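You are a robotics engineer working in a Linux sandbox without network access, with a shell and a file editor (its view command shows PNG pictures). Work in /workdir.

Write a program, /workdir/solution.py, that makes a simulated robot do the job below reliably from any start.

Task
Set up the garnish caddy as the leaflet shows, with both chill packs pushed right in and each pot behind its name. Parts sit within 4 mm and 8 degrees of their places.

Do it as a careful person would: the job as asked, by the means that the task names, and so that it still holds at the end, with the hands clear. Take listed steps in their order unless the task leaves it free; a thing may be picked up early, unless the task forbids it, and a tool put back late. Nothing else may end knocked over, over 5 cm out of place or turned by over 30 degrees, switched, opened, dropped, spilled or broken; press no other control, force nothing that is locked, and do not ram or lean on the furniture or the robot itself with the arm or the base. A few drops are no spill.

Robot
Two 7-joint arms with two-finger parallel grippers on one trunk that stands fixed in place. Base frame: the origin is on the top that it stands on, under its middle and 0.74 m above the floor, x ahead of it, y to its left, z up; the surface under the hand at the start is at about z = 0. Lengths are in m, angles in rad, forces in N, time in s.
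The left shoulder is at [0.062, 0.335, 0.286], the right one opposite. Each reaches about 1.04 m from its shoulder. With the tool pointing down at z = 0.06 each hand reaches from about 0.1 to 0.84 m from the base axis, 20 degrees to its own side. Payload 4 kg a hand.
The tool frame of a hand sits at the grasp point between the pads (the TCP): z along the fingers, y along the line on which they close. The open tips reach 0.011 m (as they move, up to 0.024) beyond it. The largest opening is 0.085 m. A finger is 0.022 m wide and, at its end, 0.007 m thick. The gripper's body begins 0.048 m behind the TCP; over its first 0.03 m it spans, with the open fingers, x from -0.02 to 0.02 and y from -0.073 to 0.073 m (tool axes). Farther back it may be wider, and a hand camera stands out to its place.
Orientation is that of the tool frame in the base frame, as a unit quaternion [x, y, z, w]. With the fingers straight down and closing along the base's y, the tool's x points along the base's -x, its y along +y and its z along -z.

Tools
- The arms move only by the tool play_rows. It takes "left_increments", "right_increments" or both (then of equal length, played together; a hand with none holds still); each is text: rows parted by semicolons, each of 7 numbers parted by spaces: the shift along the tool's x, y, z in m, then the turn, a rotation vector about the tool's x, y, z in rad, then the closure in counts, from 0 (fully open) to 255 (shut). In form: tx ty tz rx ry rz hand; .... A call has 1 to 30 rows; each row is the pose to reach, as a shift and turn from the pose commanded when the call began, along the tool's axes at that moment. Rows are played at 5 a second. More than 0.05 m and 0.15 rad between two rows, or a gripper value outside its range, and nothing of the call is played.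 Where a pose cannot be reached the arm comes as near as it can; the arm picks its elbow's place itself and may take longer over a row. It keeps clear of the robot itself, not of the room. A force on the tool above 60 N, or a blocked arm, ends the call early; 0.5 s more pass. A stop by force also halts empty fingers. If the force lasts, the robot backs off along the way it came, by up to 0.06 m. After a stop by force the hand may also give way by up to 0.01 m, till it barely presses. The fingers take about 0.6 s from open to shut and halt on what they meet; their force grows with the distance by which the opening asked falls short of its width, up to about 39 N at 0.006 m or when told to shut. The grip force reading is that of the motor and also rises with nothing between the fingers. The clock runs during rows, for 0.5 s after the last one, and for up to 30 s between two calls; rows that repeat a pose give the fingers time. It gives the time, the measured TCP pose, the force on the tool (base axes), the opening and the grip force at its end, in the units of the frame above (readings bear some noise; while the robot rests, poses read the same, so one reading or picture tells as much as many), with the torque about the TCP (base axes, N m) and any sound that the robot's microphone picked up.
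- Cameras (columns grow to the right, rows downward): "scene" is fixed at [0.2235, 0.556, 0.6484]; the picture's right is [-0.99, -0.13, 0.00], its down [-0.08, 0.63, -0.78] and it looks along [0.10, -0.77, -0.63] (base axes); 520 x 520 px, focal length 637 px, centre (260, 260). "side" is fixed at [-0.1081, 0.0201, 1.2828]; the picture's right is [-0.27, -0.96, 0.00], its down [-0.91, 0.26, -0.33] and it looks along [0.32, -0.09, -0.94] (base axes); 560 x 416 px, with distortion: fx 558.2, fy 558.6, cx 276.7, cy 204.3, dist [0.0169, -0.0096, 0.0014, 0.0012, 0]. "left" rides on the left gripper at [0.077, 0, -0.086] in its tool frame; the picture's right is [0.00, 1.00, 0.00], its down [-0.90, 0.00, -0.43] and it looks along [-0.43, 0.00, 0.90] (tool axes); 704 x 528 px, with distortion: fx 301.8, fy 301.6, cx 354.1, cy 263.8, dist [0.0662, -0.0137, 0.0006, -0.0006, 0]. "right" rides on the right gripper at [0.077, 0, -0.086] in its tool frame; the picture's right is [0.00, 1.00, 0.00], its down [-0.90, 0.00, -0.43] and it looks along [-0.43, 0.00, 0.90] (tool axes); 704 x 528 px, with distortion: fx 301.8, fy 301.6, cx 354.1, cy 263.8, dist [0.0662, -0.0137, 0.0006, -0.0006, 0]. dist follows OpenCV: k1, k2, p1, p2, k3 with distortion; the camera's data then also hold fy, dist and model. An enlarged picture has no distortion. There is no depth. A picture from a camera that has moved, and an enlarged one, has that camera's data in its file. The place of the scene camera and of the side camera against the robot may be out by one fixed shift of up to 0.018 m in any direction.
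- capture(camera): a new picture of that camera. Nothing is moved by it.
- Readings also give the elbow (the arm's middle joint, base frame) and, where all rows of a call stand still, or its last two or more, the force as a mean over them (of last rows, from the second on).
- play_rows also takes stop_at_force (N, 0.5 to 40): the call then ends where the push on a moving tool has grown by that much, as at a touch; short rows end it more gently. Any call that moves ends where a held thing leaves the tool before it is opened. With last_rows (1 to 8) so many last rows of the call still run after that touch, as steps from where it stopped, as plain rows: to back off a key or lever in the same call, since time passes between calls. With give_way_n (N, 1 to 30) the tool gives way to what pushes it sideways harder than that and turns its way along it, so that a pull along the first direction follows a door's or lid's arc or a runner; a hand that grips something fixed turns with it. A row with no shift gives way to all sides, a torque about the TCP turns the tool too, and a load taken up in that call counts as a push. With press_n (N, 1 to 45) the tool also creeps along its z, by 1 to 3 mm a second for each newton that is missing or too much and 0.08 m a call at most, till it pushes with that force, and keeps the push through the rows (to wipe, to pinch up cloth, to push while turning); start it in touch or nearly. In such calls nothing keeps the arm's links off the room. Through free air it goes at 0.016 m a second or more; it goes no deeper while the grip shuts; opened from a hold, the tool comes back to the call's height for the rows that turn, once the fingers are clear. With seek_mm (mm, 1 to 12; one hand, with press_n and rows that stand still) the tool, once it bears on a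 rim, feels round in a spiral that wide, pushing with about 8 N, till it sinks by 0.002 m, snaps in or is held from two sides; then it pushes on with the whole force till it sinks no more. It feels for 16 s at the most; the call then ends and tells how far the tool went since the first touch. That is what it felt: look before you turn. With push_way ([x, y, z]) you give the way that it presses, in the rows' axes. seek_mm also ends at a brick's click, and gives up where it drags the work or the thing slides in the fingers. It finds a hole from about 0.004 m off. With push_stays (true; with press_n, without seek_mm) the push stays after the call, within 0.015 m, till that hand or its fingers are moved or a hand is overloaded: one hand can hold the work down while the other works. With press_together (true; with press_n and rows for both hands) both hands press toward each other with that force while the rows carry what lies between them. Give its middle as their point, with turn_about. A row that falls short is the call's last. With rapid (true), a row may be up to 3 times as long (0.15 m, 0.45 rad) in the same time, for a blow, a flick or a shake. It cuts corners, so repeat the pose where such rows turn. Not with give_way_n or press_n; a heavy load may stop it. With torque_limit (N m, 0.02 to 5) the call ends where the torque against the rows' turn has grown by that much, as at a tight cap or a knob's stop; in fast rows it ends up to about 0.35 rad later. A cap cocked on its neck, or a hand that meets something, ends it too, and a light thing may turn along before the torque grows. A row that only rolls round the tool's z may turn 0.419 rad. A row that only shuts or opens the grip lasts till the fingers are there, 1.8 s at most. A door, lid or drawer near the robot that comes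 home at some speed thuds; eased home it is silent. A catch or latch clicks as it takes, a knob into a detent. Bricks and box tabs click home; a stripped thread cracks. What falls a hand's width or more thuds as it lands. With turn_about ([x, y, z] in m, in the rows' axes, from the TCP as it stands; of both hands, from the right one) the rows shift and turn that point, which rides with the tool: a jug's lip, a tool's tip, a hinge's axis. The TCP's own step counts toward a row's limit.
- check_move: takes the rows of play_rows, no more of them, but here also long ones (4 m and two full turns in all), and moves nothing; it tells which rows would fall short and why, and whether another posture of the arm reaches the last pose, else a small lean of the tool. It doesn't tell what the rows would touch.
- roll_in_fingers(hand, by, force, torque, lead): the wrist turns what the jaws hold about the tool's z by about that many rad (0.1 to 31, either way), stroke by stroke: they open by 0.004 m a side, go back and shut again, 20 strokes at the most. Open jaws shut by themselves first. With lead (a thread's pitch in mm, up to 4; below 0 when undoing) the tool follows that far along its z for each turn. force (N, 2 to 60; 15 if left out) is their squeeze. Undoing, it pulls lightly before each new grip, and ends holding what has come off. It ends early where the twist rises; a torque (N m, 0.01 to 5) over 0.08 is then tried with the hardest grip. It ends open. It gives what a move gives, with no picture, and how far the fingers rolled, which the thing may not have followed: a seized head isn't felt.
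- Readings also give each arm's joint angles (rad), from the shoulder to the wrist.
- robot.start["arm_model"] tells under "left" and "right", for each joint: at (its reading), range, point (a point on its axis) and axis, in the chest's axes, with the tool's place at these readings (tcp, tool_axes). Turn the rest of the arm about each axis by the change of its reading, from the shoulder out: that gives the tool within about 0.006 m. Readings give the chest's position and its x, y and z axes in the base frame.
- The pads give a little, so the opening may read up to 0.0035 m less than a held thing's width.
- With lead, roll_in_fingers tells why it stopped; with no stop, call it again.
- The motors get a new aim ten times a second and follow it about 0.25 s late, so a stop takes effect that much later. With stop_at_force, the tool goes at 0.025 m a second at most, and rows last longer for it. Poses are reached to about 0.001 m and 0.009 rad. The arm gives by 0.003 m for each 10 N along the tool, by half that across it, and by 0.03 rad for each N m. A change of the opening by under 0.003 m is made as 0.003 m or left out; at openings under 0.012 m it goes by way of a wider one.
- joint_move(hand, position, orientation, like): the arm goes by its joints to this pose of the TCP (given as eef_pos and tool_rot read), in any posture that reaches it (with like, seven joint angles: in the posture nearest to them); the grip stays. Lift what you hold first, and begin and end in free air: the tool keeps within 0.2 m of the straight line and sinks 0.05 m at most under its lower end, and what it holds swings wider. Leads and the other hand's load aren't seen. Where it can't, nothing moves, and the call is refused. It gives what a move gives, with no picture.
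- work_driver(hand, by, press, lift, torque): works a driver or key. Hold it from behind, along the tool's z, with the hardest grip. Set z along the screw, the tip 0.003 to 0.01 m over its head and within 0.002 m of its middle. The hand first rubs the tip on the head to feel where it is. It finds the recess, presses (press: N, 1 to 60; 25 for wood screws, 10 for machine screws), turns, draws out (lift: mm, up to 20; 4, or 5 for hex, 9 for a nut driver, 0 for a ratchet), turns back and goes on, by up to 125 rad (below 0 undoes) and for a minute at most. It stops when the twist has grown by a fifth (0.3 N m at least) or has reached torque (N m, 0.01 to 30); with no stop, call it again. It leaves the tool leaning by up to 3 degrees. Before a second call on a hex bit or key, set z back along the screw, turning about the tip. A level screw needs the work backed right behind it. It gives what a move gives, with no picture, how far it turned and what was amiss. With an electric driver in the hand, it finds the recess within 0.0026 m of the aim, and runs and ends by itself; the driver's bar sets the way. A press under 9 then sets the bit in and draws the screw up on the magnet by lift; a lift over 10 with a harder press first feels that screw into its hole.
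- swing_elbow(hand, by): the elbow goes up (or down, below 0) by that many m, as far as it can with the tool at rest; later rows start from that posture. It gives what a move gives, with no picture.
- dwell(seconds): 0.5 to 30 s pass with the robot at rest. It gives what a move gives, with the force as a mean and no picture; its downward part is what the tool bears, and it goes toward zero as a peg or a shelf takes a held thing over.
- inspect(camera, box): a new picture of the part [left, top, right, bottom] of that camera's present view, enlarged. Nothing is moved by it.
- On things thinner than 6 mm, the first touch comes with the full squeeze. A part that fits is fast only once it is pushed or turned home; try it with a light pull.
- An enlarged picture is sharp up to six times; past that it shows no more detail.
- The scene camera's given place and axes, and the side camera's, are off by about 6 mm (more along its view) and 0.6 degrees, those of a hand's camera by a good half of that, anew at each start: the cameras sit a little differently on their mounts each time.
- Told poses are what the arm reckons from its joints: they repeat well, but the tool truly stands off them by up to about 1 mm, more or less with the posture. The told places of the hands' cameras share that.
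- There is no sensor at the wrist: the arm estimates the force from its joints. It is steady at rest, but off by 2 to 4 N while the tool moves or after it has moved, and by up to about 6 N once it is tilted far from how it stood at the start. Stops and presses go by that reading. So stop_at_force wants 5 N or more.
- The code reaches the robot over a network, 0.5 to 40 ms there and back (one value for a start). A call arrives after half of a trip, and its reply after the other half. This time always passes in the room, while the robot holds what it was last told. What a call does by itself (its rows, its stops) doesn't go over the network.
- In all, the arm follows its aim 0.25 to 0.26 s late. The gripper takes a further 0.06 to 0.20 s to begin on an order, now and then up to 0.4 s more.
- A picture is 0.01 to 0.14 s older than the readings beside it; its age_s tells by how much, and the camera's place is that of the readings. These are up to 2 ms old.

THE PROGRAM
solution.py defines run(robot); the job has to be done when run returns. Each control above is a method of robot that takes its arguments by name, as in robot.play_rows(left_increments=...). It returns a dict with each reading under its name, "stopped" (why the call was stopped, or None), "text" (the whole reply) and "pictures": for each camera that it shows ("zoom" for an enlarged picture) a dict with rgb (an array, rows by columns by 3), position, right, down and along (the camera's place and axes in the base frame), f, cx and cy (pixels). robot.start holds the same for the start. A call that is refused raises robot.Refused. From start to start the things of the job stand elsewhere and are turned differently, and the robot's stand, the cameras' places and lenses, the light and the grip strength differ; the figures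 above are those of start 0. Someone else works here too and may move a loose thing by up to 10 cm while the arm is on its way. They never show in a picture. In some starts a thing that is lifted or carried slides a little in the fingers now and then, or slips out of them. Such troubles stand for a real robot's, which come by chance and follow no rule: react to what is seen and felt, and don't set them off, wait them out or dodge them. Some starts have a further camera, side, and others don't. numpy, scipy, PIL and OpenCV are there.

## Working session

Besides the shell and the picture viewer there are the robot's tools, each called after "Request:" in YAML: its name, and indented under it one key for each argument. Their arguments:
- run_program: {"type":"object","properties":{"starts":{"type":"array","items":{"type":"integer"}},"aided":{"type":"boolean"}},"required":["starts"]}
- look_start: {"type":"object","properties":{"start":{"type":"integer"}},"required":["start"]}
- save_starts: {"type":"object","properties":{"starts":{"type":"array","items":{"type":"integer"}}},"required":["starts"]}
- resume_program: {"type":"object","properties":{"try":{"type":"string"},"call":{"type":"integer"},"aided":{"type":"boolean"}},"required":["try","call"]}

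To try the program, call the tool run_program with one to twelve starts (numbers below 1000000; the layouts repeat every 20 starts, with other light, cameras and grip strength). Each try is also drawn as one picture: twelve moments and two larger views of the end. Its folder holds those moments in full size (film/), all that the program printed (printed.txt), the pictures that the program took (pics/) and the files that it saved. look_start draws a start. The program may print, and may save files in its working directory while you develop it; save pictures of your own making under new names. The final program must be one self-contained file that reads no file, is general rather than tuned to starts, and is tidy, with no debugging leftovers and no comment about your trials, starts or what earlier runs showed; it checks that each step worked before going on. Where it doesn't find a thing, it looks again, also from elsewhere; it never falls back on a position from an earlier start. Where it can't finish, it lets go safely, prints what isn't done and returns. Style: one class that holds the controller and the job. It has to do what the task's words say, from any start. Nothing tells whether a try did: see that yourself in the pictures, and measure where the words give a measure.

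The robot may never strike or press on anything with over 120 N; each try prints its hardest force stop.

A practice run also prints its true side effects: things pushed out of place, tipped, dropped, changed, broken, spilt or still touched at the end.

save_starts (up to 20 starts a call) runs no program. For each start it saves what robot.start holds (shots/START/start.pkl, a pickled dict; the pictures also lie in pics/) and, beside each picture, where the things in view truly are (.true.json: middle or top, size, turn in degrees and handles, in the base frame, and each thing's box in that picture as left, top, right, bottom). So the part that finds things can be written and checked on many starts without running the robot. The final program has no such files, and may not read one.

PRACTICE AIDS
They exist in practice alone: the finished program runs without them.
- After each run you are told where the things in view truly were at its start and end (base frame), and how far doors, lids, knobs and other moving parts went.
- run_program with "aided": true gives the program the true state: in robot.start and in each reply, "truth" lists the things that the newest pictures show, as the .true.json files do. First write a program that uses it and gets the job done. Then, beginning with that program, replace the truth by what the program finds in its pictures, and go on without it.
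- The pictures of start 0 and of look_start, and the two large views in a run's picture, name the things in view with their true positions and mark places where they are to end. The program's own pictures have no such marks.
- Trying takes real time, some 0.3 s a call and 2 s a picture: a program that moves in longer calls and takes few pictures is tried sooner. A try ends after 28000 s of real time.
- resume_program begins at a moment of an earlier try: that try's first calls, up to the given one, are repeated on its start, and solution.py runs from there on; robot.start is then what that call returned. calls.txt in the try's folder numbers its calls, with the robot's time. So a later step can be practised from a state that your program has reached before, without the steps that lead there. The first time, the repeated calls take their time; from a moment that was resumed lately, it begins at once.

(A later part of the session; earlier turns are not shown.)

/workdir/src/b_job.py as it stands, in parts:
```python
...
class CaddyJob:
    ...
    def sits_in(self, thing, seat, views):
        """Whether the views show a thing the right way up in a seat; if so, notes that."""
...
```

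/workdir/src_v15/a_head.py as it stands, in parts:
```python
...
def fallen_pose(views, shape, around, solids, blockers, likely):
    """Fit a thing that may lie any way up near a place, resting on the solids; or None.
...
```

Request:
run_program:
  starts: [200,201,202,203,204,205,206,207,212,213,214,215]
  aided: true

```text
start 200: the program ran to its end; ended at 2302 s after 1034 calls; force stops 0; side effects: none; picture: runs/017_start200/film.png
truly, at the start (base frame, m): chill pack middle [0.275, -0.332, 0.02], turned -94.0 degrees; chill pack middle [0.393, -0.334, 0.02], turned -86.0 degrees; divider middle [0.415, 0.125, 0.039], turned 0.0 degrees; divider middle [0.45, 0.125, 0.039], turned 0.0 degrees; divider middle [0.485, 0.125, 0.039], turned 0.0 degrees; cherry pot middle [0.335, 0.145, 0.037], turned -80.0 degrees; olive pot middle [0.257, 0.042, 0.037], turned -56.0 degrees; lemon pot middle [0.243, 0.145, 0.037], turned -85.0 degrees; onion pot middle [0.33, 0.067, 0.037], turned -98.0 degrees; clear hood middle [0.467, -0.085, 0.042], turned -88.0 degrees; pick cup middle [0.25, -0.161, 0.046], turned 166.0 degrees; divider block middle [0.45, 0.125, 0.022], turned -90.0 degrees; caddy leaflet middle [0.625, -0.105, 0.133], turned -90.0 degrees; garnish caddy middle [0.36, -0.118, 0.04], turned -90.0 degrees; grey prep board middle [0.355, -0.105, 0.006], turned -90.0 degrees
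truly, at the end (base frame, m): chill pack middle [0.346, -0.149, 0.026], turned -90.0 degrees; chill pack middle [0.346, -0.04, 0.026], turned -90.0 degrees; divider middle [0.36, -0.148, 0.062], turned -91.0 degrees; divider middle [0.36, -0.095, 0.062], turned -90.0 degrees; divider middle [0.36, -0.041, 0.062], turned -90.0 degrees; cherry pot middle [0.36, -0.015, 0.065], turned -180.0 degrees; olive pot middle [0.36, -0.068, 0.065], turned 0.0 degrees; lemon pot middle [0.361, -0.122, 0.065], turned -90.0 degrees; onion pot middle [0.361, -0.176, 0.065], turned -90.0 degrees; clear hood middle [0.517, -0.086, 0.045], turned -89.0 degrees; pick cup middle [0.36, -0.235, 0.052], turned 126.0 degrees; divider block middle [0.45, 0.125, 0.022], turned -90.0 degrees; garnish caddy middle [0.36, -0.118, 0.04], turned -90.0 degrees; grey prep board middle [0.355, -0.105, 0.006], turned -90.0 degrees; caddy leaflet middle [0.626, -0.105, 0.133], turned -90.0 degrees
Traceback (most recent call last):
  File "solution.py", line 1963, in run
    try: j.run()
         ~~~~~^^
  File "solution.py", line 1846, in run
    self.set_right()
    ~~~~~~~~~~~~~~^^
  File "solution.py", line 1610, in set_right
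    self.hunt(thing)
    ~~~~~~~~~^^^^^^^
  File "solution.py", line 1895, in g
    try: r = f(s, *a, **k)
             ~^^^^^^^^^^^^
  File "solution.py", line 1184, in hunt
    views = self.views_round(place)
  File "solution.py", line 1895, in g
    try: r = f(s, *a, **k)
             ~^^^^^^^^^^^^
  File "solution.py", line 1168, in views_round
    self.travel(tool)
    ~~~~~~~~~~~^^^^^^
  File "solution.py", line 1007, in travel
    self.now = self.robot.joint_move(
               ~~~~~~~~~~~~~~~~~~~~~^
  File "solution.py", line 1882, in g
    if x.get('t', 0) > _S.cap: raise Exception('DEV CAP')
                               ^^^^^^^^^^^^^^^^^^^^^^^^^^
Exception: DEV CAP

start 201: the program ran to its end; ended at 1591 s after 748 calls; force stops 0; side effects: none; picture: runs/017_start201/film.png
truly, at the start (base frame, m): chill pack middle [0.275, -0.282, 0.02], turned -94.0 degrees; chill pack middle [0.393, -0.284, 0.02], turned -86.0 degrees; divider middle [0.415, 0.175, 0.039], turned 0.0 degrees; divider middle [0.45, 0.175, 0.039], turned 0.0 degrees; divider middle [0.485, 0.175, 0.039], turned 0.0 degrees; cherry pot middle [0.335, 0.195, 0.037], turned -80.0 degrees; olive pot middle [0.24, 0.11, 0.037], turned -105.0 degrees; lemon pot middle [0.259, 0.196, 0.037], turned -108.0 degrees; onion pot middle [0.33, 0.117, 0.037], turned -98.0 degrees; clear hood middle [0.467, -0.035, 0.042], turned -88.0 degrees; pick cup middle [0.262, -0.126, 0.046], turned 156.0 degrees; caddy leaflet middle [0.625, -0.055, 0.133], turned -90.0 degrees; garnish caddy middle [0.36, -0.068, 0.04], turned -90.0 degrees; divider block middle [0.45, 0.175, 0.022], turned -90.0 degrees; grey prep board middle [0.355, -0.055, 0.006], turned -90.0 degrees
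truly, at the end (base frame, m): chill pack middle [0.346, -0.099, 0.026], turned -90.0 degrees; chill pack middle [0.346, 0.01, 0.026], turned -90.0 degrees; divider middle [0.36, -0.099, 0.062], turned 90.0 degrees; divider middle [0.36, -0.044, 0.062], turned -90.0 degrees; divider middle [0.361, 0.009, 0.062], turned -90.0 degrees; cherry pot middle [0.36, 0.035, 0.065], turned 0.0 degrees; olive pot middle [0.359, -0.017, 0.065], turned -90.0 degrees; lemon pot middle [0.36, -0.072, 0.065], turned -90.0 degrees; onion pot middle [0.36, -0.126, 0.065], turned -90.0 degrees; clear hood middle [0.361, -0.045, 0.092], turned -90.0 degrees; pick cup middle [0.36, -0.185, 0.052], turned 156.0 degrees; divider block middle [0.45, 0.175, 0.022], turned -90.0 degrees
The garnish caddy is set up.

start 202: the program ran to its end; ended at 2302 s after 950 calls; force stops 0; side effects: none; picture: runs/017_start202/film.png
truly, at the start (base frame, m): chill pack middle [0.225, -0.282, 0.02], turned -94.0 degrees; chill pack middle [0.344, -0.33, 0.02], turned 5.0 degrees; divider middle [0.365, 0.175, 0.039], turned 0.0 degrees; divider middle [0.4, 0.175, 0.039], turned 0.0 degrees; divider middle [0.435, 0.175, 0.039], turned 0.0 degrees; cherry pot middle [0.285, 0.195, 0.037], turned -80.0 degrees; olive pot middle [0.172, 0.093, 0.037], turned -176.0 degrees; lemon pot middle [0.195, 0.176, 0.037], turned 141.0 degrees; onion pot middle [0.28, 0.117, 0.037], turned -98.0 degrees; clear hood middle [0.417, -0.035, 0.042], turned -88.0 degrees; pick cup middle [0.201, -0.129, 0.046], turned -152.0 degrees; caddy leaflet middle [0.575, -0.055, 0.133], turned -90.0 degrees; divider block middle [0.4, 0.175, 0.022], turned -90.0 degrees; garnish caddy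 middle [0.31, -0.068, 0.04], turned -90.0 degrees; grey prep board middle [0.305, -0.055, 0.006], turned -90.0 degrees
truly, at the end (base frame, m): chill pack middle [0.296, -0.099, 0.026], turned -90.0 degrees; chill pack middle [0.296, 0.009, 0.026], turned -90.0 degrees; divider middle [0.311, -0.098, 0.062], turned -90.0 degrees; divider middle [0.31, -0.045, 0.062], turned -90.0 degrees; divider middle [0.31, 0.009, 0.062], turned 90.0 degrees; cherry pot middle [0.31, 0.035, 0.065], turned -180.0 degrees; olive pot middle [0.309, -0.019, 0.065], turned 90.0 degrees; lemon pot middle [0.31, -0.072, 0.065], turned 90.0 degrees; onion pot middle [0.311, -0.124, 0.065], turned 91.0 degrees; clear hood middle [0.453, -0.034, 0.04], turned -90.0 degrees; pick cup middle [0.311, -0.185, 0.052], turned -100.0 degrees; garnish caddy middle [0.31, -0.068, 0.04], turned -90.0 degrees; grey prep board middle [0.305, -0.055, 0.006], turned -90.0 degrees; caddy leaflet middle [0.575, -0.055, 0.133], turned -90.0 degrees; divider block middle [0.4, 0.175, 0.022], turned -90.0 degrees
Traceback (most recent call last):
  File "solution.py", line 1963, in run
    try: j.run()
         ~~~~~^^
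  File "solution.py", line 1846, in run
    self.set_right()
    ~~~~~~~~~~~~~~^^
  File "solution.py", line 1610, in set_right
    self.hunt(thing)
    ~~~~~~~~~^^^^^^^
  File "solution.py", line 1895, in g
    try: r = f(s, *a, **k)
             ~^^^^^^^^^^^^
  File "solution.py", line 1184, in hunt
    views = self.views_round(place)
  File "solution.py", line 1895, in g
    try: r = f(s, *a, **k)
             ~^^^^^^^^^^^^
  File "solution.py", line 1168, in views_round
    self.travel(tool)
    ~~~~~~~~~~~^^^^^^
  File "solution.py", line 1005, in travel
    self.rise(SWING_HEIGHT)
    ~~~~~~~~~^^^^^^^^^^^^^^
  File "solution.py", line 994, in rise
    self.play(gentle + self.path(gentle[-1], shifted(tool, UP * lift), 30) + [
    ~~~~~~~~~^^^^^^^^^^^^^^^^^^^^^^^^^^^^^^^^^^^^^^^^^^^^^^^^^^^^^^^^^^^^^^^^^
  File "solution.py", line 952, in play
    self.now = self.robot.play_rows(**{self.hand + '_increments': '; '.join(rows)}, **options)
               ~~~~~~~~~~~~~~~~~~~~^^^^^^^^^^^^^^^^^^^^^^^^^^^^^^^^^^^^^^^^^^^^^^^^^^^^^^^^^^^
  File "solution.py", line 1882, in g
    if x.get('t', 0) > _S.cap: raise Exception('DEV CAP')
                               ^^^^^^^^^^^^^^^^^^^^^^^^^^
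Exception: DEV CAP

start 203: the program ran to its end; ended at 1449 s after 680 calls; force stops 0; side effects: none; picture: runs/017_start203/film.png
truly, at the start (base frame, m): chill pack middle [0.267, -0.286, 0.02], turned -23.0 degrees; chill pack middle [0.393, -0.284, 0.02], turned -86.0 degrees; divider middle [0.415, 0.175, 0.039], turned 0.0 degrees; divider middle [0.45, 0.175, 0.039], turned 0.0 degrees; divider middle [0.485, 0.175, 0.039], turned 0.0 degrees; cherry pot middle [0.325, 0.213, 0.037], turned -156.0 degrees; olive pot middle [0.24, 0.11, 0.037], turned -105.0 degrees; lemon pot middle [0.243, 0.195, 0.037], turned -85.0 degrees; onion pot middle [0.33, 0.117, 0.037], turned -98.0 degrees; clear hood middle [0.467, -0.035, 0.042], turned -88.0 degrees; pick cup middle [0.484, -0.304, 0.046], turned -44.0 degrees; garnish caddy middle [0.36, -0.068, 0.04], turned -90.0 degrees; caddy leaflet middle [0.625, -0.055, 0.133], turned -90.0 degrees; divider block middle [0.45, 0.175, 0.022], turned -90.0 degrees; grey prep board middle [0.355, -0.055, 0.006], turned -90.0 degrees
truly, at the end (base frame, m): chill pack middle [0.346, -0.1, 0.026], turned -90.0 degrees; chill pack middle [0.346, 0.009, 0.026], turned -90.0 degrees; divider middle [0.361, -0.098, 0.062], turned -90.0 degrees; divider middle [0.361, -0.045, 0.062], turned -90.0 degrees; divider middle [0.36, 0.008, 0.062], turned -90.0 degrees; cherry pot middle [0.36, 0.034, 0.065], turned -180.0 degrees; olive pot middle [0.36, -0.019, 0.065], turned 0.0 degrees; lemon pot middle [0.36, -0.072, 0.065], turned 180.0 degrees; onion pot middle [0.36, -0.125, 0.065], turned -90.0 degrees; clear hood middle [0.361, -0.045, 0.092], turned -90.0 degrees; pick cup middle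 [0.361, -0.185, 0.052], turned -13.0 degrees; divider block middle [0.446, 0.175, 0.022], turned -90.0 degrees
The garnish caddy is set up.

start 204: the program ran to its end; ended at 902 s after 385 calls; force stops 0; side effects: none; picture: runs/017_start204/film.png
truly, at the start (base frame, m): chill pack middle [0.225, -0.332, 0.02], turned -94.0 degrees; chill pack middle [0.343, -0.334, 0.02], turned -86.0 degrees; divider middle [0.365, 0.125, 0.039], turned 0.0 degrees; divider middle [0.4, 0.125, 0.039], turned 0.0 degrees; divider middle [0.435, 0.125, 0.039], turned 0.0 degrees; cherry pot middle [0.285, 0.145, 0.037], turned -80.0 degrees; olive pot middle [0.19, 0.06, 0.037], turned -105.0 degrees; lemon pot middle [0.193, 0.145, 0.037], turned -85.0 degrees; onion pot middle [0.28, 0.067, 0.037], turned -98.0 degrees; clear hood middle [0.417, -0.085, 0.042], turned -88.0 degrees; pick cup middle [0.179, -0.102, 0.046], turned 72.0 degrees; caddy leaflet middle [0.575, -0.105, 0.133], turned -90.0 degrees; divider block middle [0.4, 0.125, 0.022], turned -90.0 degrees; garnish caddy middle [0.31, -0.118, 0.04], turned -90.0 degrees; grey prep board middle [0.305, -0.105, 0.006], turned -90.0 degrees
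truly, at the end (base frame, m): chill pack middle [0.296, -0.15, 0.026], turned -90.0 degrees; chill pack middle [0.296, -0.04, 0.026], turned -90.0 degrees; divider middle [0.419, 0.051, 0.014], turned -117.0 degrees; divider middle [0.4, 0.125, 0.039], turned 0.0 degrees; divider middle [0.435, 0.125, 0.039], turned 0.0 degrees; cherry pot middle [0.285, 0.145, 0.037], turned -80.0 degrees; olive pot middle [0.19, 0.06, 0.037], turned -105.0 degrees; lemon pot middle [0.193, 0.145, 0.037], turned -85.0 degrees; onion pot middle [0.28, 0.067, 0.037], turned -98.0 degrees; clear hood middle [0.417, -0.085, 0.042], turned -88.0 degrees; pick cup middle [0.396, -0.251, 0.046], turned 72.0 degrees; divider block middle [0.4, 0.125, 0.022], turned -90.0 degrees
Not done: divider, divider, divider, cherry pot, olive pot, lemon pot, onion pot, pick cup, hood (the arm fell short).

start 205: the program ran to its end; ended at 1244 s after 636 calls; force stops 0; side effects: none; picture: runs/017_start205/film.png
truly, at the start (base frame, m): chill pack middle [0.275, -0.282, 0.02], turned -94.0 degrees; chill pack middle [0.418, -0.314, 0.02], turned 151.0 degrees; divider middle [0.415, 0.175, 0.039], turned 0.0 degrees; divider middle [0.45, 0.175, 0.039], turned 0.0 degrees; divider middle [0.485, 0.175, 0.039], turned 0.0 degrees; cherry pot middle [0.335, 0.195, 0.037], turned -80.0 degrees; olive pot middle [0.24, 0.11, 0.037], turned -105.0 degrees; lemon pot middle [0.243, 0.195, 0.037], turned -85.0 degrees; onion pot middle [0.33, 0.117, 0.037], turned -98.0 degrees; clear hood middle [0.467, -0.035, 0.042], turned -88.0 degrees; pick cup middle [0.286, -0.078, 0.046], turned -8.0 degrees; divider block middle [0.45, 0.175, 0.022], turned -90.0 degrees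; caddy leaflet middle [0.625, -0.055, 0.133], turned -90.0 degrees; garnish caddy middle [0.36, -0.068, 0.04], turned -90.0 degrees; grey prep board middle [0.355, -0.055, 0.006], turned -90.0 degrees
truly, at the end (base frame, m): chill pack middle [0.346, -0.1, 0.026], turned -90.0 degrees; chill pack middle [0.346, 0.009, 0.026], turned -90.0 degrees; divider middle [0.361, -0.099, 0.062], turned -90.0 degrees; divider middle [0.36, -0.045, 0.062], turned -90.0 degrees; divider middle [0.36, 0.008, 0.062], turned -90.0 degrees; cherry pot middle [0.359, 0.035, 0.065], turned -179.0 degrees; olive pot middle [0.36, -0.019, 0.065], turned -180.0 degrees; lemon pot middle [0.36, -0.072, 0.065], turned 180.0 degrees; onion pot middle [0.36, -0.126, 0.065], turned 90.0 degrees; clear hood middle [0.361, -0.045, 0.092], turned -90.0 degrees; pick cup middle [0.361, -0.185, 0.052], turned 4.0 degrees; divider block middle [0.451, 0.175, 0.022], turned -90.0 degrees
The garnish caddy is set up.

start 206: the program ran to its end; ended at 2301 s after 972 calls; force stops 0; side effects: none; picture: runs/017_start206/film.png
truly, at the start (base frame, m): chill pack middle [0.275, -0.282, 0.02], turned -94.0 degrees; chill pack middle [0.393, -0.284, 0.02], turned -86.0 degrees; divider middle [0.415, 0.175, 0.039], turned 0.0 degrees; divider middle [0.45, 0.175, 0.039], turned 0.0 degrees; divider middle [0.485, 0.175, 0.039], turned 0.0 degrees; cherry pot middle [0.335, 0.195, 0.037], turned -80.0 degrees; olive pot middle [0.24, 0.11, 0.037], turned -105.0 degrees; lemon pot middle [0.243, 0.195, 0.037], turned -85.0 degrees; onion pot middle [0.33, 0.117, 0.037], turned -98.0 degrees; clear hood middle [0.467, -0.035, 0.042], turned -88.0 degrees;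 pick cup middle [0.298, -0.103, 0.046], turned 0.0 degrees; caddy leaflet middle [0.625, -0.055, 0.133], turned -90.0 degrees; garnish caddy middle [0.36, -0.068, 0.04], turned -90.0 degrees; grey prep board middle [0.355, -0.055, 0.006], turned -90.0 degrees; divider block middle [0.45, 0.175, 0.022], turned -90.0 degrees
truly, at the end (base frame, m): chill pack middle [0.346, -0.099, 0.026], turned -90.0 degrees; chill pack middle [0.346, 0.009, 0.026], turned -90.0 degrees; divider middle [0.36, -0.099, 0.062], turned -90.0 degrees; divider middle [0.361, -0.045, 0.062], turned -90.0 degrees; divider middle [0.36, 0.009, 0.062], turned -90.0 degrees; cherry pot middle [0.359, 0.035, 0.065], turned -180.0 degrees; olive pot middle [0.36, -0.018, 0.065], turned -180.0 degrees; lemon pot middle [0.36, -0.072, 0.065], turned 180.0 degrees; onion pot middle [0.361, -0.125, 0.065], turned -90.0 degrees; clear hood middle [0.501, -0.052, 0.04], turned -91.0 degrees; pick cup middle [0.361, -0.185, 0.052], turned 7.0 degrees; caddy leaflet middle [0.625, -0.055, 0.133], turned -90.0 degrees; garnish caddy middle [0.36, -0.068, 0.04], turned -90.0 degrees; grey prep board middle [0.355, -0.055, 0.006], turned -90.0 degrees; divider block middle [0.45, 0.175, 0.022], turned -90.0 degrees
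Traceback (most recent call last):
  File "solution.py", line 1963, in run
    try: j.run()
         ~~~~~^^
  File "solution.py", line 1846, in run
    self.set_right()
    ~~~~~~~~~~~~~~^^
  File "solution.py", line 1610, in set_right
    self.hunt(thing)
    ~~~~~~~~~^^^^^^^
  File "solution.py", line 1895, in g
    try: r = f(s, *a, **k)
             ~^^^^^^^^^^^^
  File "solution.py", line 1184, in hunt
    views = self.views_round(place)
  File "solution.py", line 1895, in g
    try: r = f(s, *a, **k)
             ~^^^^^^^^^^^^
  File "solution.py", line 1168, in views_round
    self.travel(tool)
    ~~~~~~~~~~~^^^^^^
  File "solution.py", line 1005, in travel
    self.rise(SWING_HEIGHT)
    ~~~~~~~~~^^^^^^^^^^^^^^
  File "solution.py", line 994, in rise
    self.play(gentle + self.path(gentle[-1], shifted(tool, UP * lift), 30) + [
    ~~~~~~~~~^^^^^^^^^^^^^^^^^^^^^^^^^^^^^^^^^^^^^^^^^^^^^^^^^^^^^^^^^^^^^^^^^
  File "solution.py", line 952, in play
    self.now = self.robot.play_rows(**{self.hand + '_increments': '; '.join(rows)}, **options)
               ~~~~~~~~~~~~~~~~~~~~^^^^^^^^^^^^^^^^^^^^^^^^^^^^^^^^^^^^^^^^^^^^^^^^^^^^^^^^^^^
  File "solution.py", line 1882, in g
    if x.get('t', 0) > _S.cap: raise Exception('DEV CAP')
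                               ^^^^^^^^^^^^^^^^^^^^^^^^^^
Exception: DEV CAP

start 207: the program ran to its end; ended at 1044 s after 547 calls; force stops 0; side effects: none; picture: runs/017_start207/film.png
truly, at the start (base frame, m): chill pack middle [0.275, -0.282, 0.02], turned -94.0 degrees; chill pack middle [0.393, -0.284, 0.02], turned -86.0 degrees; divider middle [0.415, 0.175, 0.039], turned 0.0 degrees; divider middle [0.45, 0.175, 0.039], turned 0.0 degrees; divider middle [0.485, 0.175, 0.039], turned 0.0 degrees; cherry pot middle [0.335, 0.195, 0.037], turned -80.0 degrees; olive pot middle [0.227, 0.125, 0.037], turned 108.0 degrees; lemon pot middle [0.243, 0.195, 0.037], turned -85.0 degrees; onion pot middle [0.33, 0.117, 0.037], turned -98.0 degrees; clear hood middle [0.467, -0.035, 0.042], turned -88.0 degrees; pick cup middle [0.488, -0.202, 0.046], turned -179.0 degrees; garnish caddy middle [0.36, -0.068, 0.04], turned -90.0 degrees; divider block middle [0.45, 0.175, 0.022], turned -90.0 degrees; caddy leaflet middle [0.625, -0.055, 0.133], turned -90.0 degrees; grey prep board middle [0.355, -0.055, 0.006], turned -90.0 degrees
truly, at the end (base frame, m): chill pack middle [0.346, -0.099, 0.026], turned -90.0 degrees; chill pack middle [0.346, 0.009, 0.026], turned -90.0 degrees; divider middle [0.361, -0.099, 0.062], turned -90.0 degrees; divider middle [0.36, -0.045, 0.062], turned -90.0 degrees; divider middle [0.36, 0.009, 0.062], turned -90.0 degrees; cherry pot middle [0.36, 0.035, 0.065], turned 0.0 degrees; olive pot middle [0.361, -0.019, 0.065], turned 90.0 degrees; lemon pot middle [0.36, -0.072, 0.065], turned 180.0 degrees; onion pot middle [0.36, -0.125, 0.065], turned 90.0 degrees; clear hood middle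 [0.361, -0.045, 0.092], turned -90.0 degrees; pick cup middle [0.36, -0.185, 0.052], turned -157.0 degrees; divider block middle [0.45, 0.175, 0.022], turned -90.0 degrees
The garnish caddy is set up.

start 212: the program ran to its end; ended at 2302 s after 976 calls; force stops 0; side effects: none; picture: runs/017_start212/film.png
truly, at the start (base frame, m): chill pack middle [0.275, -0.282, 0.02], turned -94.0 degrees; chill pack middle [0.393, -0.284, 0.02], turned -86.0 degrees; divider middle [0.415, 0.175, 0.039], turned 0.0 degrees; divider middle [0.45, 0.175, 0.039], turned 0.0 degrees; divider middle [0.485, 0.175, 0.039], turned 0.0 degrees; cherry pot middle [0.335, 0.195, 0.037], turned -80.0 degrees; olive pot middle [0.24, 0.11, 0.037], turned -105.0 degrees; lemon pot middle [0.243, 0.195, 0.037], turned -85.0 degrees; onion pot middle [0.346, 0.12, 0.037], turned -50.0 degrees; clear hood middle [0.467, -0.035, 0.042], turned -88.0 degrees; pick cup middle [0.199, -0.106, 0.046], turned -66.0 degrees; divider block middle [0.45, 0.175, 0.022], turned -90.0 degrees; garnish caddy middle [0.36, -0.068, 0.04], turned -90.0 degrees; grey prep board middle [0.355, -0.055, 0.006], turned -90.0 degrees; caddy leaflet middle [0.625, -0.055, 0.133], turned -90.0 degrees
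truly, at the end (base frame, m): chill pack middle [0.346, -0.099, 0.026], turned -90.0 degrees; chill pack middle [0.346, 0.01, 0.026], turned -90.0 degrees; divider middle [0.36, -0.098, 0.062], turned 90.0 degrees; divider middle [0.361, -0.045, 0.062], turned -90.0 degrees; divider middle [0.36, 0.009, 0.062], turned -90.0 degrees; cherry pot middle [0.362, 0.036, 0.065], turned 90.0 degrees; olive pot middle [0.36, -0.019, 0.065], turned -180.0 degrees; lemon pot middle [0.36, -0.073, 0.065], turned 180.0 degrees; onion pot middle [0.361, -0.125, 0.065], turned -90.0 degrees; clear hood middle [0.513, -0.038, 0.038], turned -89.0 degrees; pick cup middle [0.361, -0.184, 0.052], turned -95.0 degrees; garnish caddy middle [0.36, -0.068, 0.04], turned -90.0 degrees; grey prep board middle [0.355, -0.055, 0.006], turned -90.0 degrees; divider block middle [0.451, 0.18, 0.022], turned -94.0 degrees; caddy leaflet middle [0.626, -0.055, 0.133], turned -90.0 degrees
Traceback (most recent call last):
  File "solution.py", line 1963, in run
    try: j.run()
         ~~~~~^^
  File "solution.py", line 1846, in run
    self.set_right()
    ~~~~~~~~~~~~~~^^
  File "solution.py", line 1610, in set_right
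    self.hunt(thing)
    ~~~~~~~~~^^^^^^^
  File "solution.py", line 1895, in g
    try: r = f(s, *a, **k)
             ~^^^^^^^^^^^^
  File "solution.py", line 1184, in hunt
    views = self.views_round(place)
  File "solution.py", line 1895, in g
    try: r = f(s, *a, **k)
             ~^^^^^^^^^^^^
  File "solution.py", line 1168, in views_round
    self.travel(tool)
    ~~~~~~~~~~~^^^^^^
  File "solution.py", line 1007, in travel
    self.now = self.robot.joint_move(
               ~~~~~~~~~~~~~~~~~~~~~^
  File "solution.py", line 1882, in g
    if x.get('t', 0) > _S.cap: raise Exception('DEV CAP')
                               ^^^^^^^^^^^^^^^^^^^^^^^^^^
Exception: DEV CAP

start 213: the program ran to its end; ended at 1228 s after 632 calls; force stops 0; side effects: none; picture: runs/017_start213/film.png
truly, at the start (base frame, m): chill pack middle [0.275, -0.282, 0.02], turned -94.0 degrees; chill pack middle [0.401, -0.316, 0.02], turned -4.0 degrees; divider middle [0.415, 0.175, 0.039], turned 0.0 degrees; divider middle [0.45, 0.175, 0.039], turned 0.0 degrees; divider middle [0.485, 0.175, 0.039], turned 0.0 degrees; cherry pot middle [0.351, 0.204, 0.037], turned 15.0 degrees; olive pot middle [0.24, 0.11, 0.037], turned -105.0 degrees; lemon pot middle [0.247, 0.214, 0.037], turned 143.0 degrees; onion pot middle [0.33, 0.117, 0.037], turned -98.0 degrees; clear hood middle [0.467, -0.035, 0.042], turned -88.0 degrees; pick cup middle [0.23, -0.165, 0.046], turned -122.0 degrees; divider block middle [0.45, 0.175, 0.022], turned -90.0 degrees; garnish caddy middle [0.36, -0.068, 0.04], turned -90.0 degrees; caddy leaflet middle [0.625, -0.055, 0.133], turned -90.0 degrees; grey prep board middle [0.355, -0.055, 0.006], turned -90.0 degrees
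truly, at the end (base frame, m): chill pack middle [0.346, -0.099, 0.026], turned -90.0 degrees; chill pack middle [0.346, 0.009, 0.026], turned -90.0 degrees; divider middle [0.36, -0.098, 0.062], turned -90.0 degrees; divider middle [0.361, -0.045, 0.062], turned -90.0 degrees; divider middle [0.36, 0.008, 0.062], turned -90.0 degrees; cherry pot middle [0.361, 0.034, 0.065], turned 0.0 degrees; olive pot middle [0.36, -0.02, 0.065], turned -90.0 degrees; lemon pot middle [0.359, -0.072, 0.065], turned 90.0 degrees; onion pot middle [0.36, -0.126, 0.065], turned 90.0 degrees; clear hood middle [0.361, -0.045, 0.092], turned -90.0 degrees; pick cup middle [0.361, -0.185, 0.052], turned -130.0 degrees; divider block middle [0.45, 0.175, 0.022], turned -90.0 degrees
The garnish caddy is set up.

start 214: the program ran to its end; ended at 1097 s after 590 calls; force stops 0; side effects: none; picture: runs/017_start214/film.png
truly, at the start (base frame, m): chill pack middle [0.275, -0.282, 0.02], turned -94.0 degrees; chill pack middle [0.407, -0.306, 0.02], turned -118.0 degrees; divider middle [0.415, 0.175, 0.039], turned 0.0 degrees; divider middle [0.45, 0.175, 0.039], turned 0.0 degrees; divider middle [0.485, 0.175, 0.039], turned 0.0 degrees; cherry pot middle [0.353, 0.192, 0.037], turned -128.0 degrees; olive pot middle [0.258, 0.09, 0.037], turned -92.0 degrees; lemon pot middle [0.243, 0.195, 0.037], turned -85.0 degrees; onion pot middle [0.33, 0.117, 0.037], turned -98.0 degrees; clear hood middle [0.467, -0.035, 0.042], turned -88.0 degrees; pick cup middle [0.475, -0.191, 0.046], turned 176.0 degrees; divider block middle [0.45, 0.175, 0.022], turned -90.0 degrees; garnish caddy middle [0.36, -0.068, 0.04], turned -90.0 degrees; caddy leaflet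 middle [0.625, -0.055, 0.133], turned -90.0 degrees; grey prep board middle [0.355, -0.055, 0.006], turned -90.0 degrees
truly, at the end (base frame, m): chill pack middle [0.347, -0.099, 0.026], turned -90.0 degrees; chill pack middle [0.346, 0.01, 0.026], turned -90.0 degrees; divider middle [0.36, -0.099, 0.062], turned -90.0 degrees; divider middle [0.36, -0.045, 0.062], turned -90.0 degrees; divider middle [0.36, 0.009, 0.062], turned -90.0 degrees; cherry pot middle [0.36, 0.034, 0.065], turned -90.0 degrees; olive pot middle [0.36, -0.019, 0.065], turned 0.0 degrees; lemon pot middle [0.361, -0.073, 0.065], turned -180.0 degrees; onion pot middle [0.361, -0.126, 0.065], turned -90.0 degrees; clear hood middle [0.361, -0.045, 0.092], turned -90.0 degrees; pick cup middle [0.36, -0.185, 0.052], turned 137.0 degrees; divider block middle [0.45, 0.175, 0.022], turned -90.0 degrees
The garnish caddy is set up.

start 215: the program ran to its end; ended at 1469 s after 724 calls; force stops 0; side effects: none; picture: runs/017_start215/film.png
truly, at the start (base frame, m): chill pack middle [0.275, -0.282, 0.02], turned -94.0 degrees; chill pack middle [0.393, -0.284, 0.02], turned -86.0 degrees; divider middle [0.415, 0.175, 0.039], turned 0.0 degrees; divider middle [0.45, 0.175, 0.039], turned 0.0 degrees; divider middle [0.485, 0.175, 0.039], turned 0.0 degrees; cherry pot middle [0.335, 0.195, 0.037], turned -80.0 degrees; olive pot middle [0.24, 0.11, 0.037], turned -105.0 degrees; lemon pot middle [0.232, 0.212, 0.037], turned 132.0 degrees; onion pot middle [0.33, 0.117, 0.037], turned -98.0 degrees; clear hood middle [0.467, -0.035, 0.042], turned -88.0 degrees; pick cup middle [0.28, -0.041, 0.046], turned -88.0 degrees; caddy leaflet middle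 [0.625, -0.055, 0.133], turned -90.0 degrees; garnish caddy middle [0.36, -0.068, 0.04], turned -90.0 degrees; divider block middle [0.45, 0.175, 0.022], turned -90.0 degrees; grey prep board middle [0.355, -0.055, 0.006], turned -90.0 degrees
truly, at the end (base frame, m): chill pack middle [0.346, -0.099, 0.026], turned -90.0 degrees; chill pack middle [0.346, 0.009, 0.026], turned -90.0 degrees; divider middle [0.361, -0.098, 0.062], turned -90.0 degrees; divider middle [0.36, -0.045, 0.062], turned -90.0 degrees; divider middle [0.36, 0.009, 0.062], turned -90.0 degrees; cherry pot middle [0.36, 0.035, 0.065], turned 0.0 degrees; olive pot middle [0.36, -0.019, 0.065], turned -90.0 degrees; lemon pot middle [0.36, -0.072, 0.065], turned 90.0 degrees; onion pot middle [0.36, -0.125, 0.065], turned -90.0 degrees; clear hood middle [0.361, -0.045, 0.092], turned -90.0 degrees; pick cup middle [0.361, -0.185, 0.052], turned -72.0 degrees; divider block middle [0.45, 0.175, 0.022], turned -90.0 degrees
The garnish caddy is set up.
```

```bash
cd /workdir; cat > tmp/ev.sh <<'EOF'
# events of a log: drops, errors, finds and moves
for d in "$@"; do echo "=== $d"; grep -E 'DROP|!!|note_rest|way_out|fallen_pose.*None|REFUSED|END|sits_in.*True' $d/log.txt | awk '/sits_in/{if(!p)next; p=0} /DROP|!!/{p=1} 1' | grep -v "slipped out" | sed -e 's/  */ /g' -e 's/RuntimeError//' -e "s/array(//g" -e "s/, / /g" -e "s/'//g" -e 's/ tool \[.*goal/ goal/' -e 's/\.[0-9]*\([] ]\)/\1/g' -e 's/sits_in \(.*\) True.*/IN \1/' -e 's/^\[\([0-9]*\) [0-9]*s\]/\1/' | awk '/fallen_pose.*None/{if(n++>1)next}1' | cut -c1-${W:-125} | head -${N:-40}; done
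EOF
N=34 bash tmp/ev.sh runs/017_start20[0-4]
```

```text
=== runs/017_start200
23 way_out pick cup cpu 3 (left w 29 lean 0 goal [ 425 -242 12  -29 0  0 ]) room 28 )
43 note_rest pick cup [ 426 -242 12 -29 0 0 ] tilt 0 upright None true-est [-0 0 0 ] tilt 0
92 way_out olive pot cpu 2 (left w 48 lean 0 goal [ 245 -223  12  30 0  0 ]) room 21 )
113 note_rest olive pot [ 246 -222 12 29 0 0 ] tilt 0 upright None true-est [-0 -0 -0 ] tilt 0
193 DROP divider carry [ 364 -128 108]
215 note_rest divider [ 357 -164 70 68 90 0 ] tilt 90 askew None true-est [0 0 0 ] tilt 90
215 way_out divider cpu 1 (right w 58 lean 30 goal [ 245 -103  56  -59 0  180 ]) room 4 scr)
256 note_rest divider [ 244 -102 12 119 0 0 ] tilt 0 upright None true-est [0 0 0 ] tilt 0
283 IN divider
321 DROP divider carry [485 124 111]
343 note_rest divider [485 124 16 179 0 -0 ] tilt 0 upright block true-est [-0 0 0] tilt 0
370 IN divider
390 DROP cherry pot carry [353 28 127]
412 note_rest cherry pot [355 32 65 19 2 -7] tilt 8 askew None true-est [ 0 0 -0] tilt 8
412 way_out cherry pot cpu 1 (right w 48 lean 8 goal [245 16  12  30 0  0 ]) room 9 )
449 note_rest cherry pot [245 16 12 29 0 0 ] tilt 0 upright None true-est [0 0 0 ] tilt 0
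477 IN cherry pot
596 DROP hood carry [466 -85 138]
616 fallen_pose 5 views None cpu 7.4
634 fallen_pose 5 views None cpu 12.6
721 !! hunt (the hood is not to be seen)
845 !! hunt (the hood is not to be seen)
968 !! hunt (the hood is not to be seen)
1034 !! views_round Exception(DEV CAP)
1034 END real 3742 cpu 436
=== runs/017_start201
23 way_out pick cup cpu 3 (left w 29 lean 0 goal [ 465 -199 12  -0 0  0 ]) room 42 )
43 note_rest pick cup [ 465 -200 12 -0 0 0 ] tilt 0 upright None true-est [-0 0 -0 ] tilt 0
170 DROP divider carry [394 70 107]
209 note_rest divider [465 80 13 -90 -90 0 ] tilt 90 askew None true-est [ 0 -0 0] tilt 90
209 way_out divider cpu 1 (left w 58 lean 30 goal [ 245 -19 12  -150 0  0 ]) room 2 scr)
223 REFUSED joint_move it found no way there; nothing moved
251 note_rest divider [ 245 -19 12 -150 0 0 ] tilt 0 upright None true-est [-0 0 0 ] tilt 0
278 IN divider
376 DROP olive pot carry [345 -3 133]
397 IN olive pot
412 DROP lemon pot carry [292 107 133]
451 note_rest lemon pot [279 107 36 -4 -90 0 ] tilt 90 askew None true-est [-0 0 -0 ] tilt 90
451 way_out lemon pot cpu 3 (right w 48 lean 30 goal [ 245 -239 12  -30 0  0 ]) room 20 )
464 REFUSED joint_move it found no way there; nothing moved
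490 note_rest lemon pot [ 268 -254 36 59 0 90 ] tilt 90 askew None true-est [-0 -0 0 ] tilt 90
490 way_out lemon pot cpu 2 (right w 48 lean 30 goal [ 285 -259 12  29 0  0 ]) room 31 )
513 REFUSED joint_move it found no way there; nothing moved
530 note_rest lemon pot [ 285 -259 12 29 0 0 ] tilt 0 upright None true-est [-0 -0 0 ] tilt 0
565 note_rest lemon pot [ 284 -260 12 29 0 0 ] tilt 0 upright None true-est [ 0 -0 -0 ] tilt 0
591 IN lemon pot
632 DROP pick cup carry [ 382 -188 120]
654 note_rest pick cup [ 358 -187 31 -3 23 -21] tilt 31 askew None true-est [-0 -0 -0] tilt 32
654 way_out pick cup cpu 4 (left w 29 lean 20 goal [ 285 -239 12  -0 0  0 ]) room 2 )
691 note_rest pick cup [ 284 -239 12 -8 0 0 ] tilt 0 upright None true-est [-0 0 -0 ] tilt 0
718 IN pick cup
745 END real 2740 cpu 285
=== runs/017_start202
23 way_out pick cup cpu 3 (left w 29 lean 0 goal [ 399 -210 12  0 0  0 ]) room 54 )
43 note_rest pick cup [ 398 -209 12 0 0 0 ] tilt 0 upright None true-est [ 0 -0 -0 ] tilt 0
195 DROP divider lift [400 175 102]
217 note_rest divider [ 400 173 16 -179 0 0 ] tilt 0 upright block true-est [-0 0 0] tilt 0
245 IN divider
371 DROP onion pot over [ 311 -125 133]
393 IN onion pot
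409 DROP pick cup carry [ 333 -191 120]
430 note_rest pick cup [ 302 -178 63 -175 -47 169] tilt 132 askew None true-est [ 0 -0 0] tilt 131
430 way_out pick cup cpu 12 (right w 29 lean 29 goal [ 304 -270 26  90 -60  -90 ]) room 2 )
472 note_rest pick cup [ 303 -267 26 2 -90 0 ] tilt 90 askew None true-est [0 0 0] tilt 90
472 way_out pick cup cpu 1 (left w 29 lean 33 goal [ 239 -271 12  0 0  0 ]) room 20 scr)
485 REFUSED joint_move it found no way there; nothing moved
511 note_rest pick cup [ 240 -270 12 1 0 0 ] tilt 0 upright None true-est [-0 -0 0 ] tilt 0
544 IN pick cup
559 DROP hood carry [331 -42 139]
579 fallen_pose 5 views None cpu 10.5
597 fallen_pose 5 views None cpu 10.2
682 !! hunt (the hood is not to be seen)
803 !! hunt (the hood is not to be seen)
924 !! hunt (the hood is not to be seen)
949 !! views_round Exception(DEV CAP)
949 END real 3642 cpu 412
=== runs/017_start203
32 !! pick (the chill pack is not between the fingers)
50 DROP chill pack lift [ 269 -214 72]
71 note_rest chill pack [ 266 -218 12 -20 0 -0 ] tilt 0 upright None true-est [-0 -0 -0 ] tilt 0
122 IN chill pack
202 DROP divider carry [369 -57 108]
224 note_rest divider [ 360 -113 55 -178 -59 88] tilt 89 askew None true-est [ 0 0 -0] tilt 90
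224 way_out divider cpu 2 (right w 44 lean 31 goal [ 249 -114  13  -0 -90  0 ]) room 3 )
262 note_rest divider [ 206 -116 13 179 -90 0 ] tilt 90 askew None true-est [-0 0 0] tilt 90
262 way_out divider cpu 1 (right w 58 lean 45 goal [ 244 -154 12  89 0  0 ]) room 2 scr)
272 !! move_out (the fingers met something by the divider)
291 note_rest divider [ 206 -116 13 179 -90 0 ] tilt 90 askew None true-est [-0 0 0] tilt 90
291 way_out divider cpu 0 (right w 58 lean 30 goal [ 224 -114 12  179 0  0 ]) room 13 scr)
304 REFUSED joint_move it found no way there; nothing moved
325 note_rest divider [ 225 -115 13 -179 -90 0 ] tilt 90 askew None true-est [ 0 -0 0] tilt 90
325 way_out divider cpu 0 (right w 58 lean 30 goal [ 224 -114 12  179 0  0 ]) room 13 scr)
365 note_rest divider [ 224 -114 12 179 0 0 ] tilt 0 upright None true-est [0 0 0 ] tilt 0
393 IN divider
407 DROP divider lift [449 174 81]
429 note_rest divider [ 449 173 16 -179 0 0 ] tilt 0 upright block true-est [-0 0 0] tilt 5
457 IN divider
547 note_rest olive pot [260 106 12 -3 0 0 ] tilt 0 upright None true-est [-0 -0 0 ] tilt 0
573 IN olive pot
679 END real 2510 cpu 247
=== runs/017_start204
23 way_out pick cup cpu 3 (left w 29 lean 0 goal [ 395 -250 12  -0 0  0 ]) room 34 )
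43 note_rest pick cup [ 395 -251 12 -0 0 0 ] tilt 0 upright None true-est [-0 0 -0 ] tilt 0
49 !! pick (the fingers met something over the chill pack)
54 way_out chill pack cpu 2 (left w 62 lean 0 goal [ 215 -310 12  -90 0  0 ]) room 6 )
74 note_rest chill pack [ 215 -310 12 -90 0 0 ] tilt 0 upright None true-est [ 0 -0 0 ] tilt 0
121 IN chill pack
201 DROP divider carry [345 18 108]
240 note_rest divider [420 28 13 -87 -90 0 ] tilt 90 askew None true-est [-1 0 0] tilt 90
240 way_out divider cpu 2 (right w 58 lean 30 goal [ 196 -130  12  179 0  0 ]) room 2 scr)
241 REFUSED joint_move it found no way there; nothing moved
244 !! move_out (the arm fell short)
262 note_rest divider [421 28 13 -87 -90 0 ] tilt 90 askew None true-est [-1 0 0] tilt 90
262 way_out divider cpu 2 (right w 58 lean 30 goal [ 196 -130  12  179 0  0 ]) room 2 scr)
263 REFUSED joint_move it found no way there; nothing moved
266 !! move_out (the arm fell short)
284 note_rest divider [419 72 13 92 -90 0 ] tilt 90 askew None true-est [-1 0 0] tilt 90
284 way_out divider cpu 3 (right w 58 lean 30 goal [ 196 -130  56  179 0  180 ]) room 1 scr)
285 REFUSED joint_move it found no way there; nothing moved
288 !! move_out (the arm fell short)
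306 note_rest divider [419 71 13 92 -90 0 ] tilt 90 askew None true-est [-1 1 0] tilt 90
306 way_out divider cpu 3 (right w 58 lean 30 goal [ 196 -130  56  179 0  180 ]) room 1 scr)
307 REFUSED joint_move it found no way there; nothing moved
310 !! move_out (the arm fell short)
328 note_rest divider [419 72 13 92 -90 0 ] tilt 90 askew None true-est [-1 0 0] tilt 90
328 way_out divider cpu 2 (right w 58 lean 30 goal [ 196 -130  56  179 0  180 ]) room 1 scr)
329 REFUSED joint_move it found no way there; nothing moved
332 !! move_out (the arm fell short)
350 note_rest divider [419 71 13 92 -90 0 ] tilt 90 askew None true-est [-1 1 0] tilt 90
350 way_out divider cpu 2 (right w 58 lean 30 goal [ 196 -130  56  179 0  180 ]) room 1 scr)
351 REFUSED joint_move it found no way there; nothing moved
354 !! move_out (the arm fell short)
372 note_rest divider [419 72 13 92 -90 0 ] tilt 90 askew None true-est [-1 0 0] tilt 90
372 way_out divider cpu 2 (right w 58 lean 30 goal [ 196 -130  56  179 0  180 ]) room 2 scr)
373 REFUSED joint_move it found no way there; nothing moved
```

```bash
cd /workdir; N=30 W=115 bash tmp/ev.sh runs/017_start20[5-7] runs/017_start21? | grep -vE "pick cup cpu .* lean 0|^43 "; grep -A14 "^\[240 .*way_out divider" runs/017_start204/log.txt | sed -e 's/  */ /g' | cut -c1-260
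```

```text
=== runs/017_start205
199 DROP divider carry [401 56 111]
239 note_rest divider [ 399 99 39 -168 23 -89] tilt 90 askew None true-est [-0 0 -0] tilt 90
239 way_out divider cpu 6 (right w 2 lean 38 goal [222 -75 56  30 0  180 ]) room 4 )
278 note_rest divider [222 -74 12 30 0 0 ] tilt 0 upright None true-est [ 0 -0 0 ] tilt 0
306 IN divider
404 DROP lemon pot carry [334 -15 134]
426 note_rest lemon pot [337 -27 90 32 0 0 ] tilt 0 upright None true-est [ 0 -0 -0] tilt 0
452 IN lemon pot
464 DROP onion pot lift [330 118 123]
486 note_rest onion pot [328 117 12 -7 0 0 ] tilt 0 upright None true-est [0 0 0 ] tilt 0
521 note_rest onion pot [328 115 12 82 0 0 ] tilt 0 upright None true-est [ 0 0 -0 ] tilt 0
549 IN onion pot
563 DROP pick cup lift [ 463 -215 88]
583 note_rest pick cup [ 460 -215 12 -3 0 0 ] tilt 0 upright None true-est [ 0 -0 -0 ] tilt 0
609 IN pick cup
636 END real 2202 cpu 225
=== runs/017_start206
171 DROP divider over [360 -99 106]
193 IN divider
266 DROP cherry pot over [361 36 128]
288 IN cherry pot
382 DROP pick cup carry [ 382 -185 120]
404 note_rest pick cup [ 375 -186 36 2 0 0 ] tilt 0 upright None true-est [-0 0 -0] tilt 0
430 IN pick cup
445 DROP hood carry [382 -43 139]
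465 fallen_pose 5 views None cpu 10.4
483 fallen_pose 5 views None cpu 5.6
570 !! hunt (the hood is not to be seen)
694 !! hunt (the hood is not to be seen)
818 !! hunt (the hood is not to be seen)
942 !! hunt (the hood is not to be seen)
972 !! views_round Exception(DEV CAP)
972 END real 3685 cpu 449
=== runs/017_start207
37 DROP chill pack carry [ 276 -168 93]
76 note_rest chill pack [ 268 -169 12 -91 0 0 ] tilt 0 upright None true-est [ 0 0 -0 ] tilt 0
121 IN chill pack
200 DROP divider lift [415 175 85]
222 note_rest divider [415 173 16 179 -0 0 ] tilt 0 upright block true-est [-0 0 0] tilt 0
250 IN divider
291 DROP divider over [360 9 110]
313 IN divider
333 DROP cherry pot carry [337 173 127]
354 note_rest cherry pot [368 200 12 80 0 0 ] tilt 0 upright None true-est [-0 0 0 ] tilt 0
381 IN cherry pot
466 note_rest onion pot [330 115 12 81 0 0 ] tilt 0 upright None true-est [-0 0 -0 ] tilt 0
494 IN onion pot
547 END real 1869 cpu 170
=== runs/017_start212
157 DROP divider carry [407 133 108]
178 note_rest divider [ 438 92 23 -109 -68 75] tilt 85 askew None true-est [-0 0 -1] tilt 94
178 way_out divider cpu 5 (right w 44 lean 21 goal [253 3 13  0 -90  0 ]) room 1 )
189 !! move_out (the fingers did not close on the divider)
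209 note_rest divider [434 97 13 -31 -90 0 ] tilt 90 askew None true-est [-0 0 2] tilt 92
209 way_out divider cpu 5 (left w 44 lean 30 goal [ 271 -228 13  -29 -90  0 ]) room 1 scr)
249 note_rest divider [ 270 -230 13 -30 -90 0 ] tilt 90 askew None true-est [0 0 0] tilt 90
249 way_out divider cpu 3 (right w 58 lean 30 goal [ 309 -296 56  120 -0  180 ]) room 18 scr)
263 REFUSED joint_move it found no way there; nothing moved
291 note_rest divider [ 286 -256 13 119 -90 0 ] tilt 90 askew None true-est [-0 0 0] tilt 90
291 way_out divider cpu 2 (left w 58 lean 45 goal [ 309 -296 56  30 0  180 ]) room 14 scr)
331 note_rest divider [ 310 -296 12 29 0 0 ] tilt 0 upright None true-est [ 0 -0 0 ] tilt 0
358 IN divider
373 DROP divider over [361 -45 111]
395 IN divider
443 DROP cherry pot over [360 35 127]
465 IN cherry pot
585 DROP hood carry [446 -38 138]
605 fallen_pose 5 views None cpu 11.1
623 fallen_pose 5 views None cpu 8.4
710 !! hunt (the hood is not to be seen)
834 !! hunt (the hood is not to be seen)
958 !! hunt (the hood is not to be seen)
975 !! views_round Exception(DEV CAP)
975 END real 3723 cpu 439
=== runs/017_start213
73 note_rest chill pack [ 266 -282 12 -93 0 0 ] tilt 0 upright None true-est [ 0 0 -0 ] tilt 0
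121 IN chill pack
200 DROP divider lift [415 174 86]
222 note_rest divider [414 174 16 179 0 0 ] tilt 0 upright block true-est [ 0 -0 0 ] tilt 0
250 IN divider
322 DROP cherry pot carry [352 157 127]
362 note_rest cherry pot [338 151 36 79 90 0 ] tilt 90 askew None true-est [ 0 -0 0 ] tilt 90
362 way_out cherry pot cpu 2 (left w 48 lean 30 goal [ 247 -190 12  0 0  0 ]) room 9 )
400 note_rest cherry pot [ 246 -190 12 0 0 0 ] tilt 0 upright None true-est [ 1 -0 0 ] tilt 0
426 IN cherry pot
491 DROP onion pot lift [330 117 112]
513 note_rest onion pot [330 117 12 78 0 0 ] tilt 0 upright None true-est [0 0 0 ] tilt 0
541 IN onion pot
556 DROP pick cup carry [ 426 -203 119]
578 note_rest pick cup [ 424 -203 12 3 0 0 ] tilt 0 upright None true-est [0 0 0 ] tilt 0
605 IN pick cup
632 END real 2213 cpu 215
=== runs/017_start214
197 DROP divider carry [369 21 110]
219 note_rest divider [370 10 56 93 -3 -36] tilt 36 askew None true-est [ 0 -0 -0 ] tilt 36
219 way_out divider cpu 0 (right w 2 lean 21 goal [248 -59 12  119 0  0 ]) room 8 )
258 note_rest divider [248 -59 12 119 0 0 ] tilt 0 upright None true-est [ 0 -0 0 ] tilt 0
285 IN divider
351 note_rest olive pot [258 90 12 -1 0 0 ] tilt 0 upright None true-est [-0 -0 0 ] tilt 0
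377 IN olive pot
412 note_rest lemon pot [259 144 12 77 0 0 ] tilt 0 upright None true-est [ 0 0 -0 ] tilt 0
439 IN lemon pot
480 DROP pick cup carry [ 429 -189 119]
502 note_rest pick cup [ 411 -188 12 -2 0 0 ] tilt 0 upright None true-est [-0 0 -0 ] tilt 0
528 IN pick cup
543 DROP hood carry [445 -37 137]
563 note_rest hood [428 -39 12 90 0 0 ] tilt 0 upright None true-est [0 0 0] tilt 0
589 IN hood
590 END real 1998 cpu 189
=== runs/017_start215
58 DROP chill pack over [277 -98 93]
79 note_rest chill pack [ 266 -100 12 -90 0 0 ] tilt 0 upright None true-est [ 0 -0 -0 ] tilt 0
128 IN chill pack
231 DROP divider lift [450 175 71]
253 note_rest divider [449 175 16 179 0 0 ] tilt 0 upright block true-est [ 1 -0 0] tilt 0
281 IN divider
296 DROP divider carry [447 124 110]
317 note_rest divider [430 100 41 -29 -0 90 ] tilt 90 askew None true-est [0 0 0 ] tilt 90
317 way_out divider cpu 4 (right w 2 lean 30 goal [245 -91 12  -0  0  0 ]) room 2 )
357 note_rest divider [244 -92 13 -1 -90 0 ] tilt 90 askew None true-est [-0 -0 0] tilt 90
357 way_out divider cpu 1 (right w 58 lean 30 goal [ 245 -111 56  180  0  180 ]) room 6 scr)
406 note_rest divider [ 128 -133 1 -14 90 0 ] tilt 90 askew None true-est [0 0 0] tilt 90
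406 way_out divider cpu 1 (right w 58 lean 30 goal [ 245  -171 12  -90  0  0 ]) room 26 scr)
445 note_rest divider [ 245 -171 12 -90 0 0 ] tilt 0 upright None true-est [0 0 0 ] tilt 180
472 IN divider
490 DROP cherry pot carry [355 67 127]
530 note_rest cherry pot [448 79 36 2 0 -90 ] tilt 90 askew None true-est [ 0 -0 -0 ] tilt 90
530 way_out cherry pot cpu 2 (left w 48 lean 30 goal [ 245  -191 12  -90  0  0 ]) room 7 )
569 note_rest cherry pot [ 245 -190 12 -90 0 0 ] tilt 0 upright None true-est [ 0 -0 -0 ] tilt 0
595 IN cherry pot
724 END real 2530 cpu 269
[240 484s] way_out divider cpu 2.7 ('right', 'w', 58, 'lean 30', 'tool', array([419.32, 70.63, 34.02, -87.75, -30. , 180. ]), 'grip', array([ 26.48, 0. , 39.22, 0. , 60. , 180. ]), 'goal', array([ 196.43, -130. , 12. , 179.74, 0. , 0. ]), 'room 2.1', 'scr')
[240 484s] > move_out right divider
[241 490s] REFUSED joint_move it found no way there; nothing moved
[243 495s] CALL ['right hand out of reach, approached as far as the arm can: row 17 (row 17: the arm would meet the other arm; short by 0.001 m and 0.052 rad)'] F [-0.5, -1.2, 2.1] at [0.4135, 0.0925, 0.2046]
[244 502s] CALL ['right hand out of reach, approached as far as the arm can: row 1 (row 1: the arm would meet the other arm; short by 0.018 m and 0.07 rad)'] F [-0.4, -1.3, 2.1] at [0.4138, 0.0924, 0.2048]
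[244 503s] !! move_out RuntimeError('the arm fell short')
[244 503s] > free_hand right
[245 504s] > hunt right divider
[245 504s] > views_round right
[262 552s] sits_in divider False [-0.27 -0.01 -0.12 0.06 -0.05 -0.02] sup 0.02/1.00
[262 552s] sits_in divider False [ 0.91 0.53 0.14 0.36 0.17 -0.07] sup 0.07/1.00
[262 552s] sits_in divider False [ 0.57 0.68 0.32 -0.48 0.11 -0.08] sup 0.04/1.00
[262 552s] fallen_pose 5 views [ 421.22 28.1 15.01 -176.68 -88.16 89.05] cpu 0.3
[262 552s] note_rest divider [421.22 28.1 13.3 -87.63 -90. 0. ] tilt 90 askew None true-est [-1.3 0.9 0.7] tilt 90
[262 552s] > make_room right divider
```

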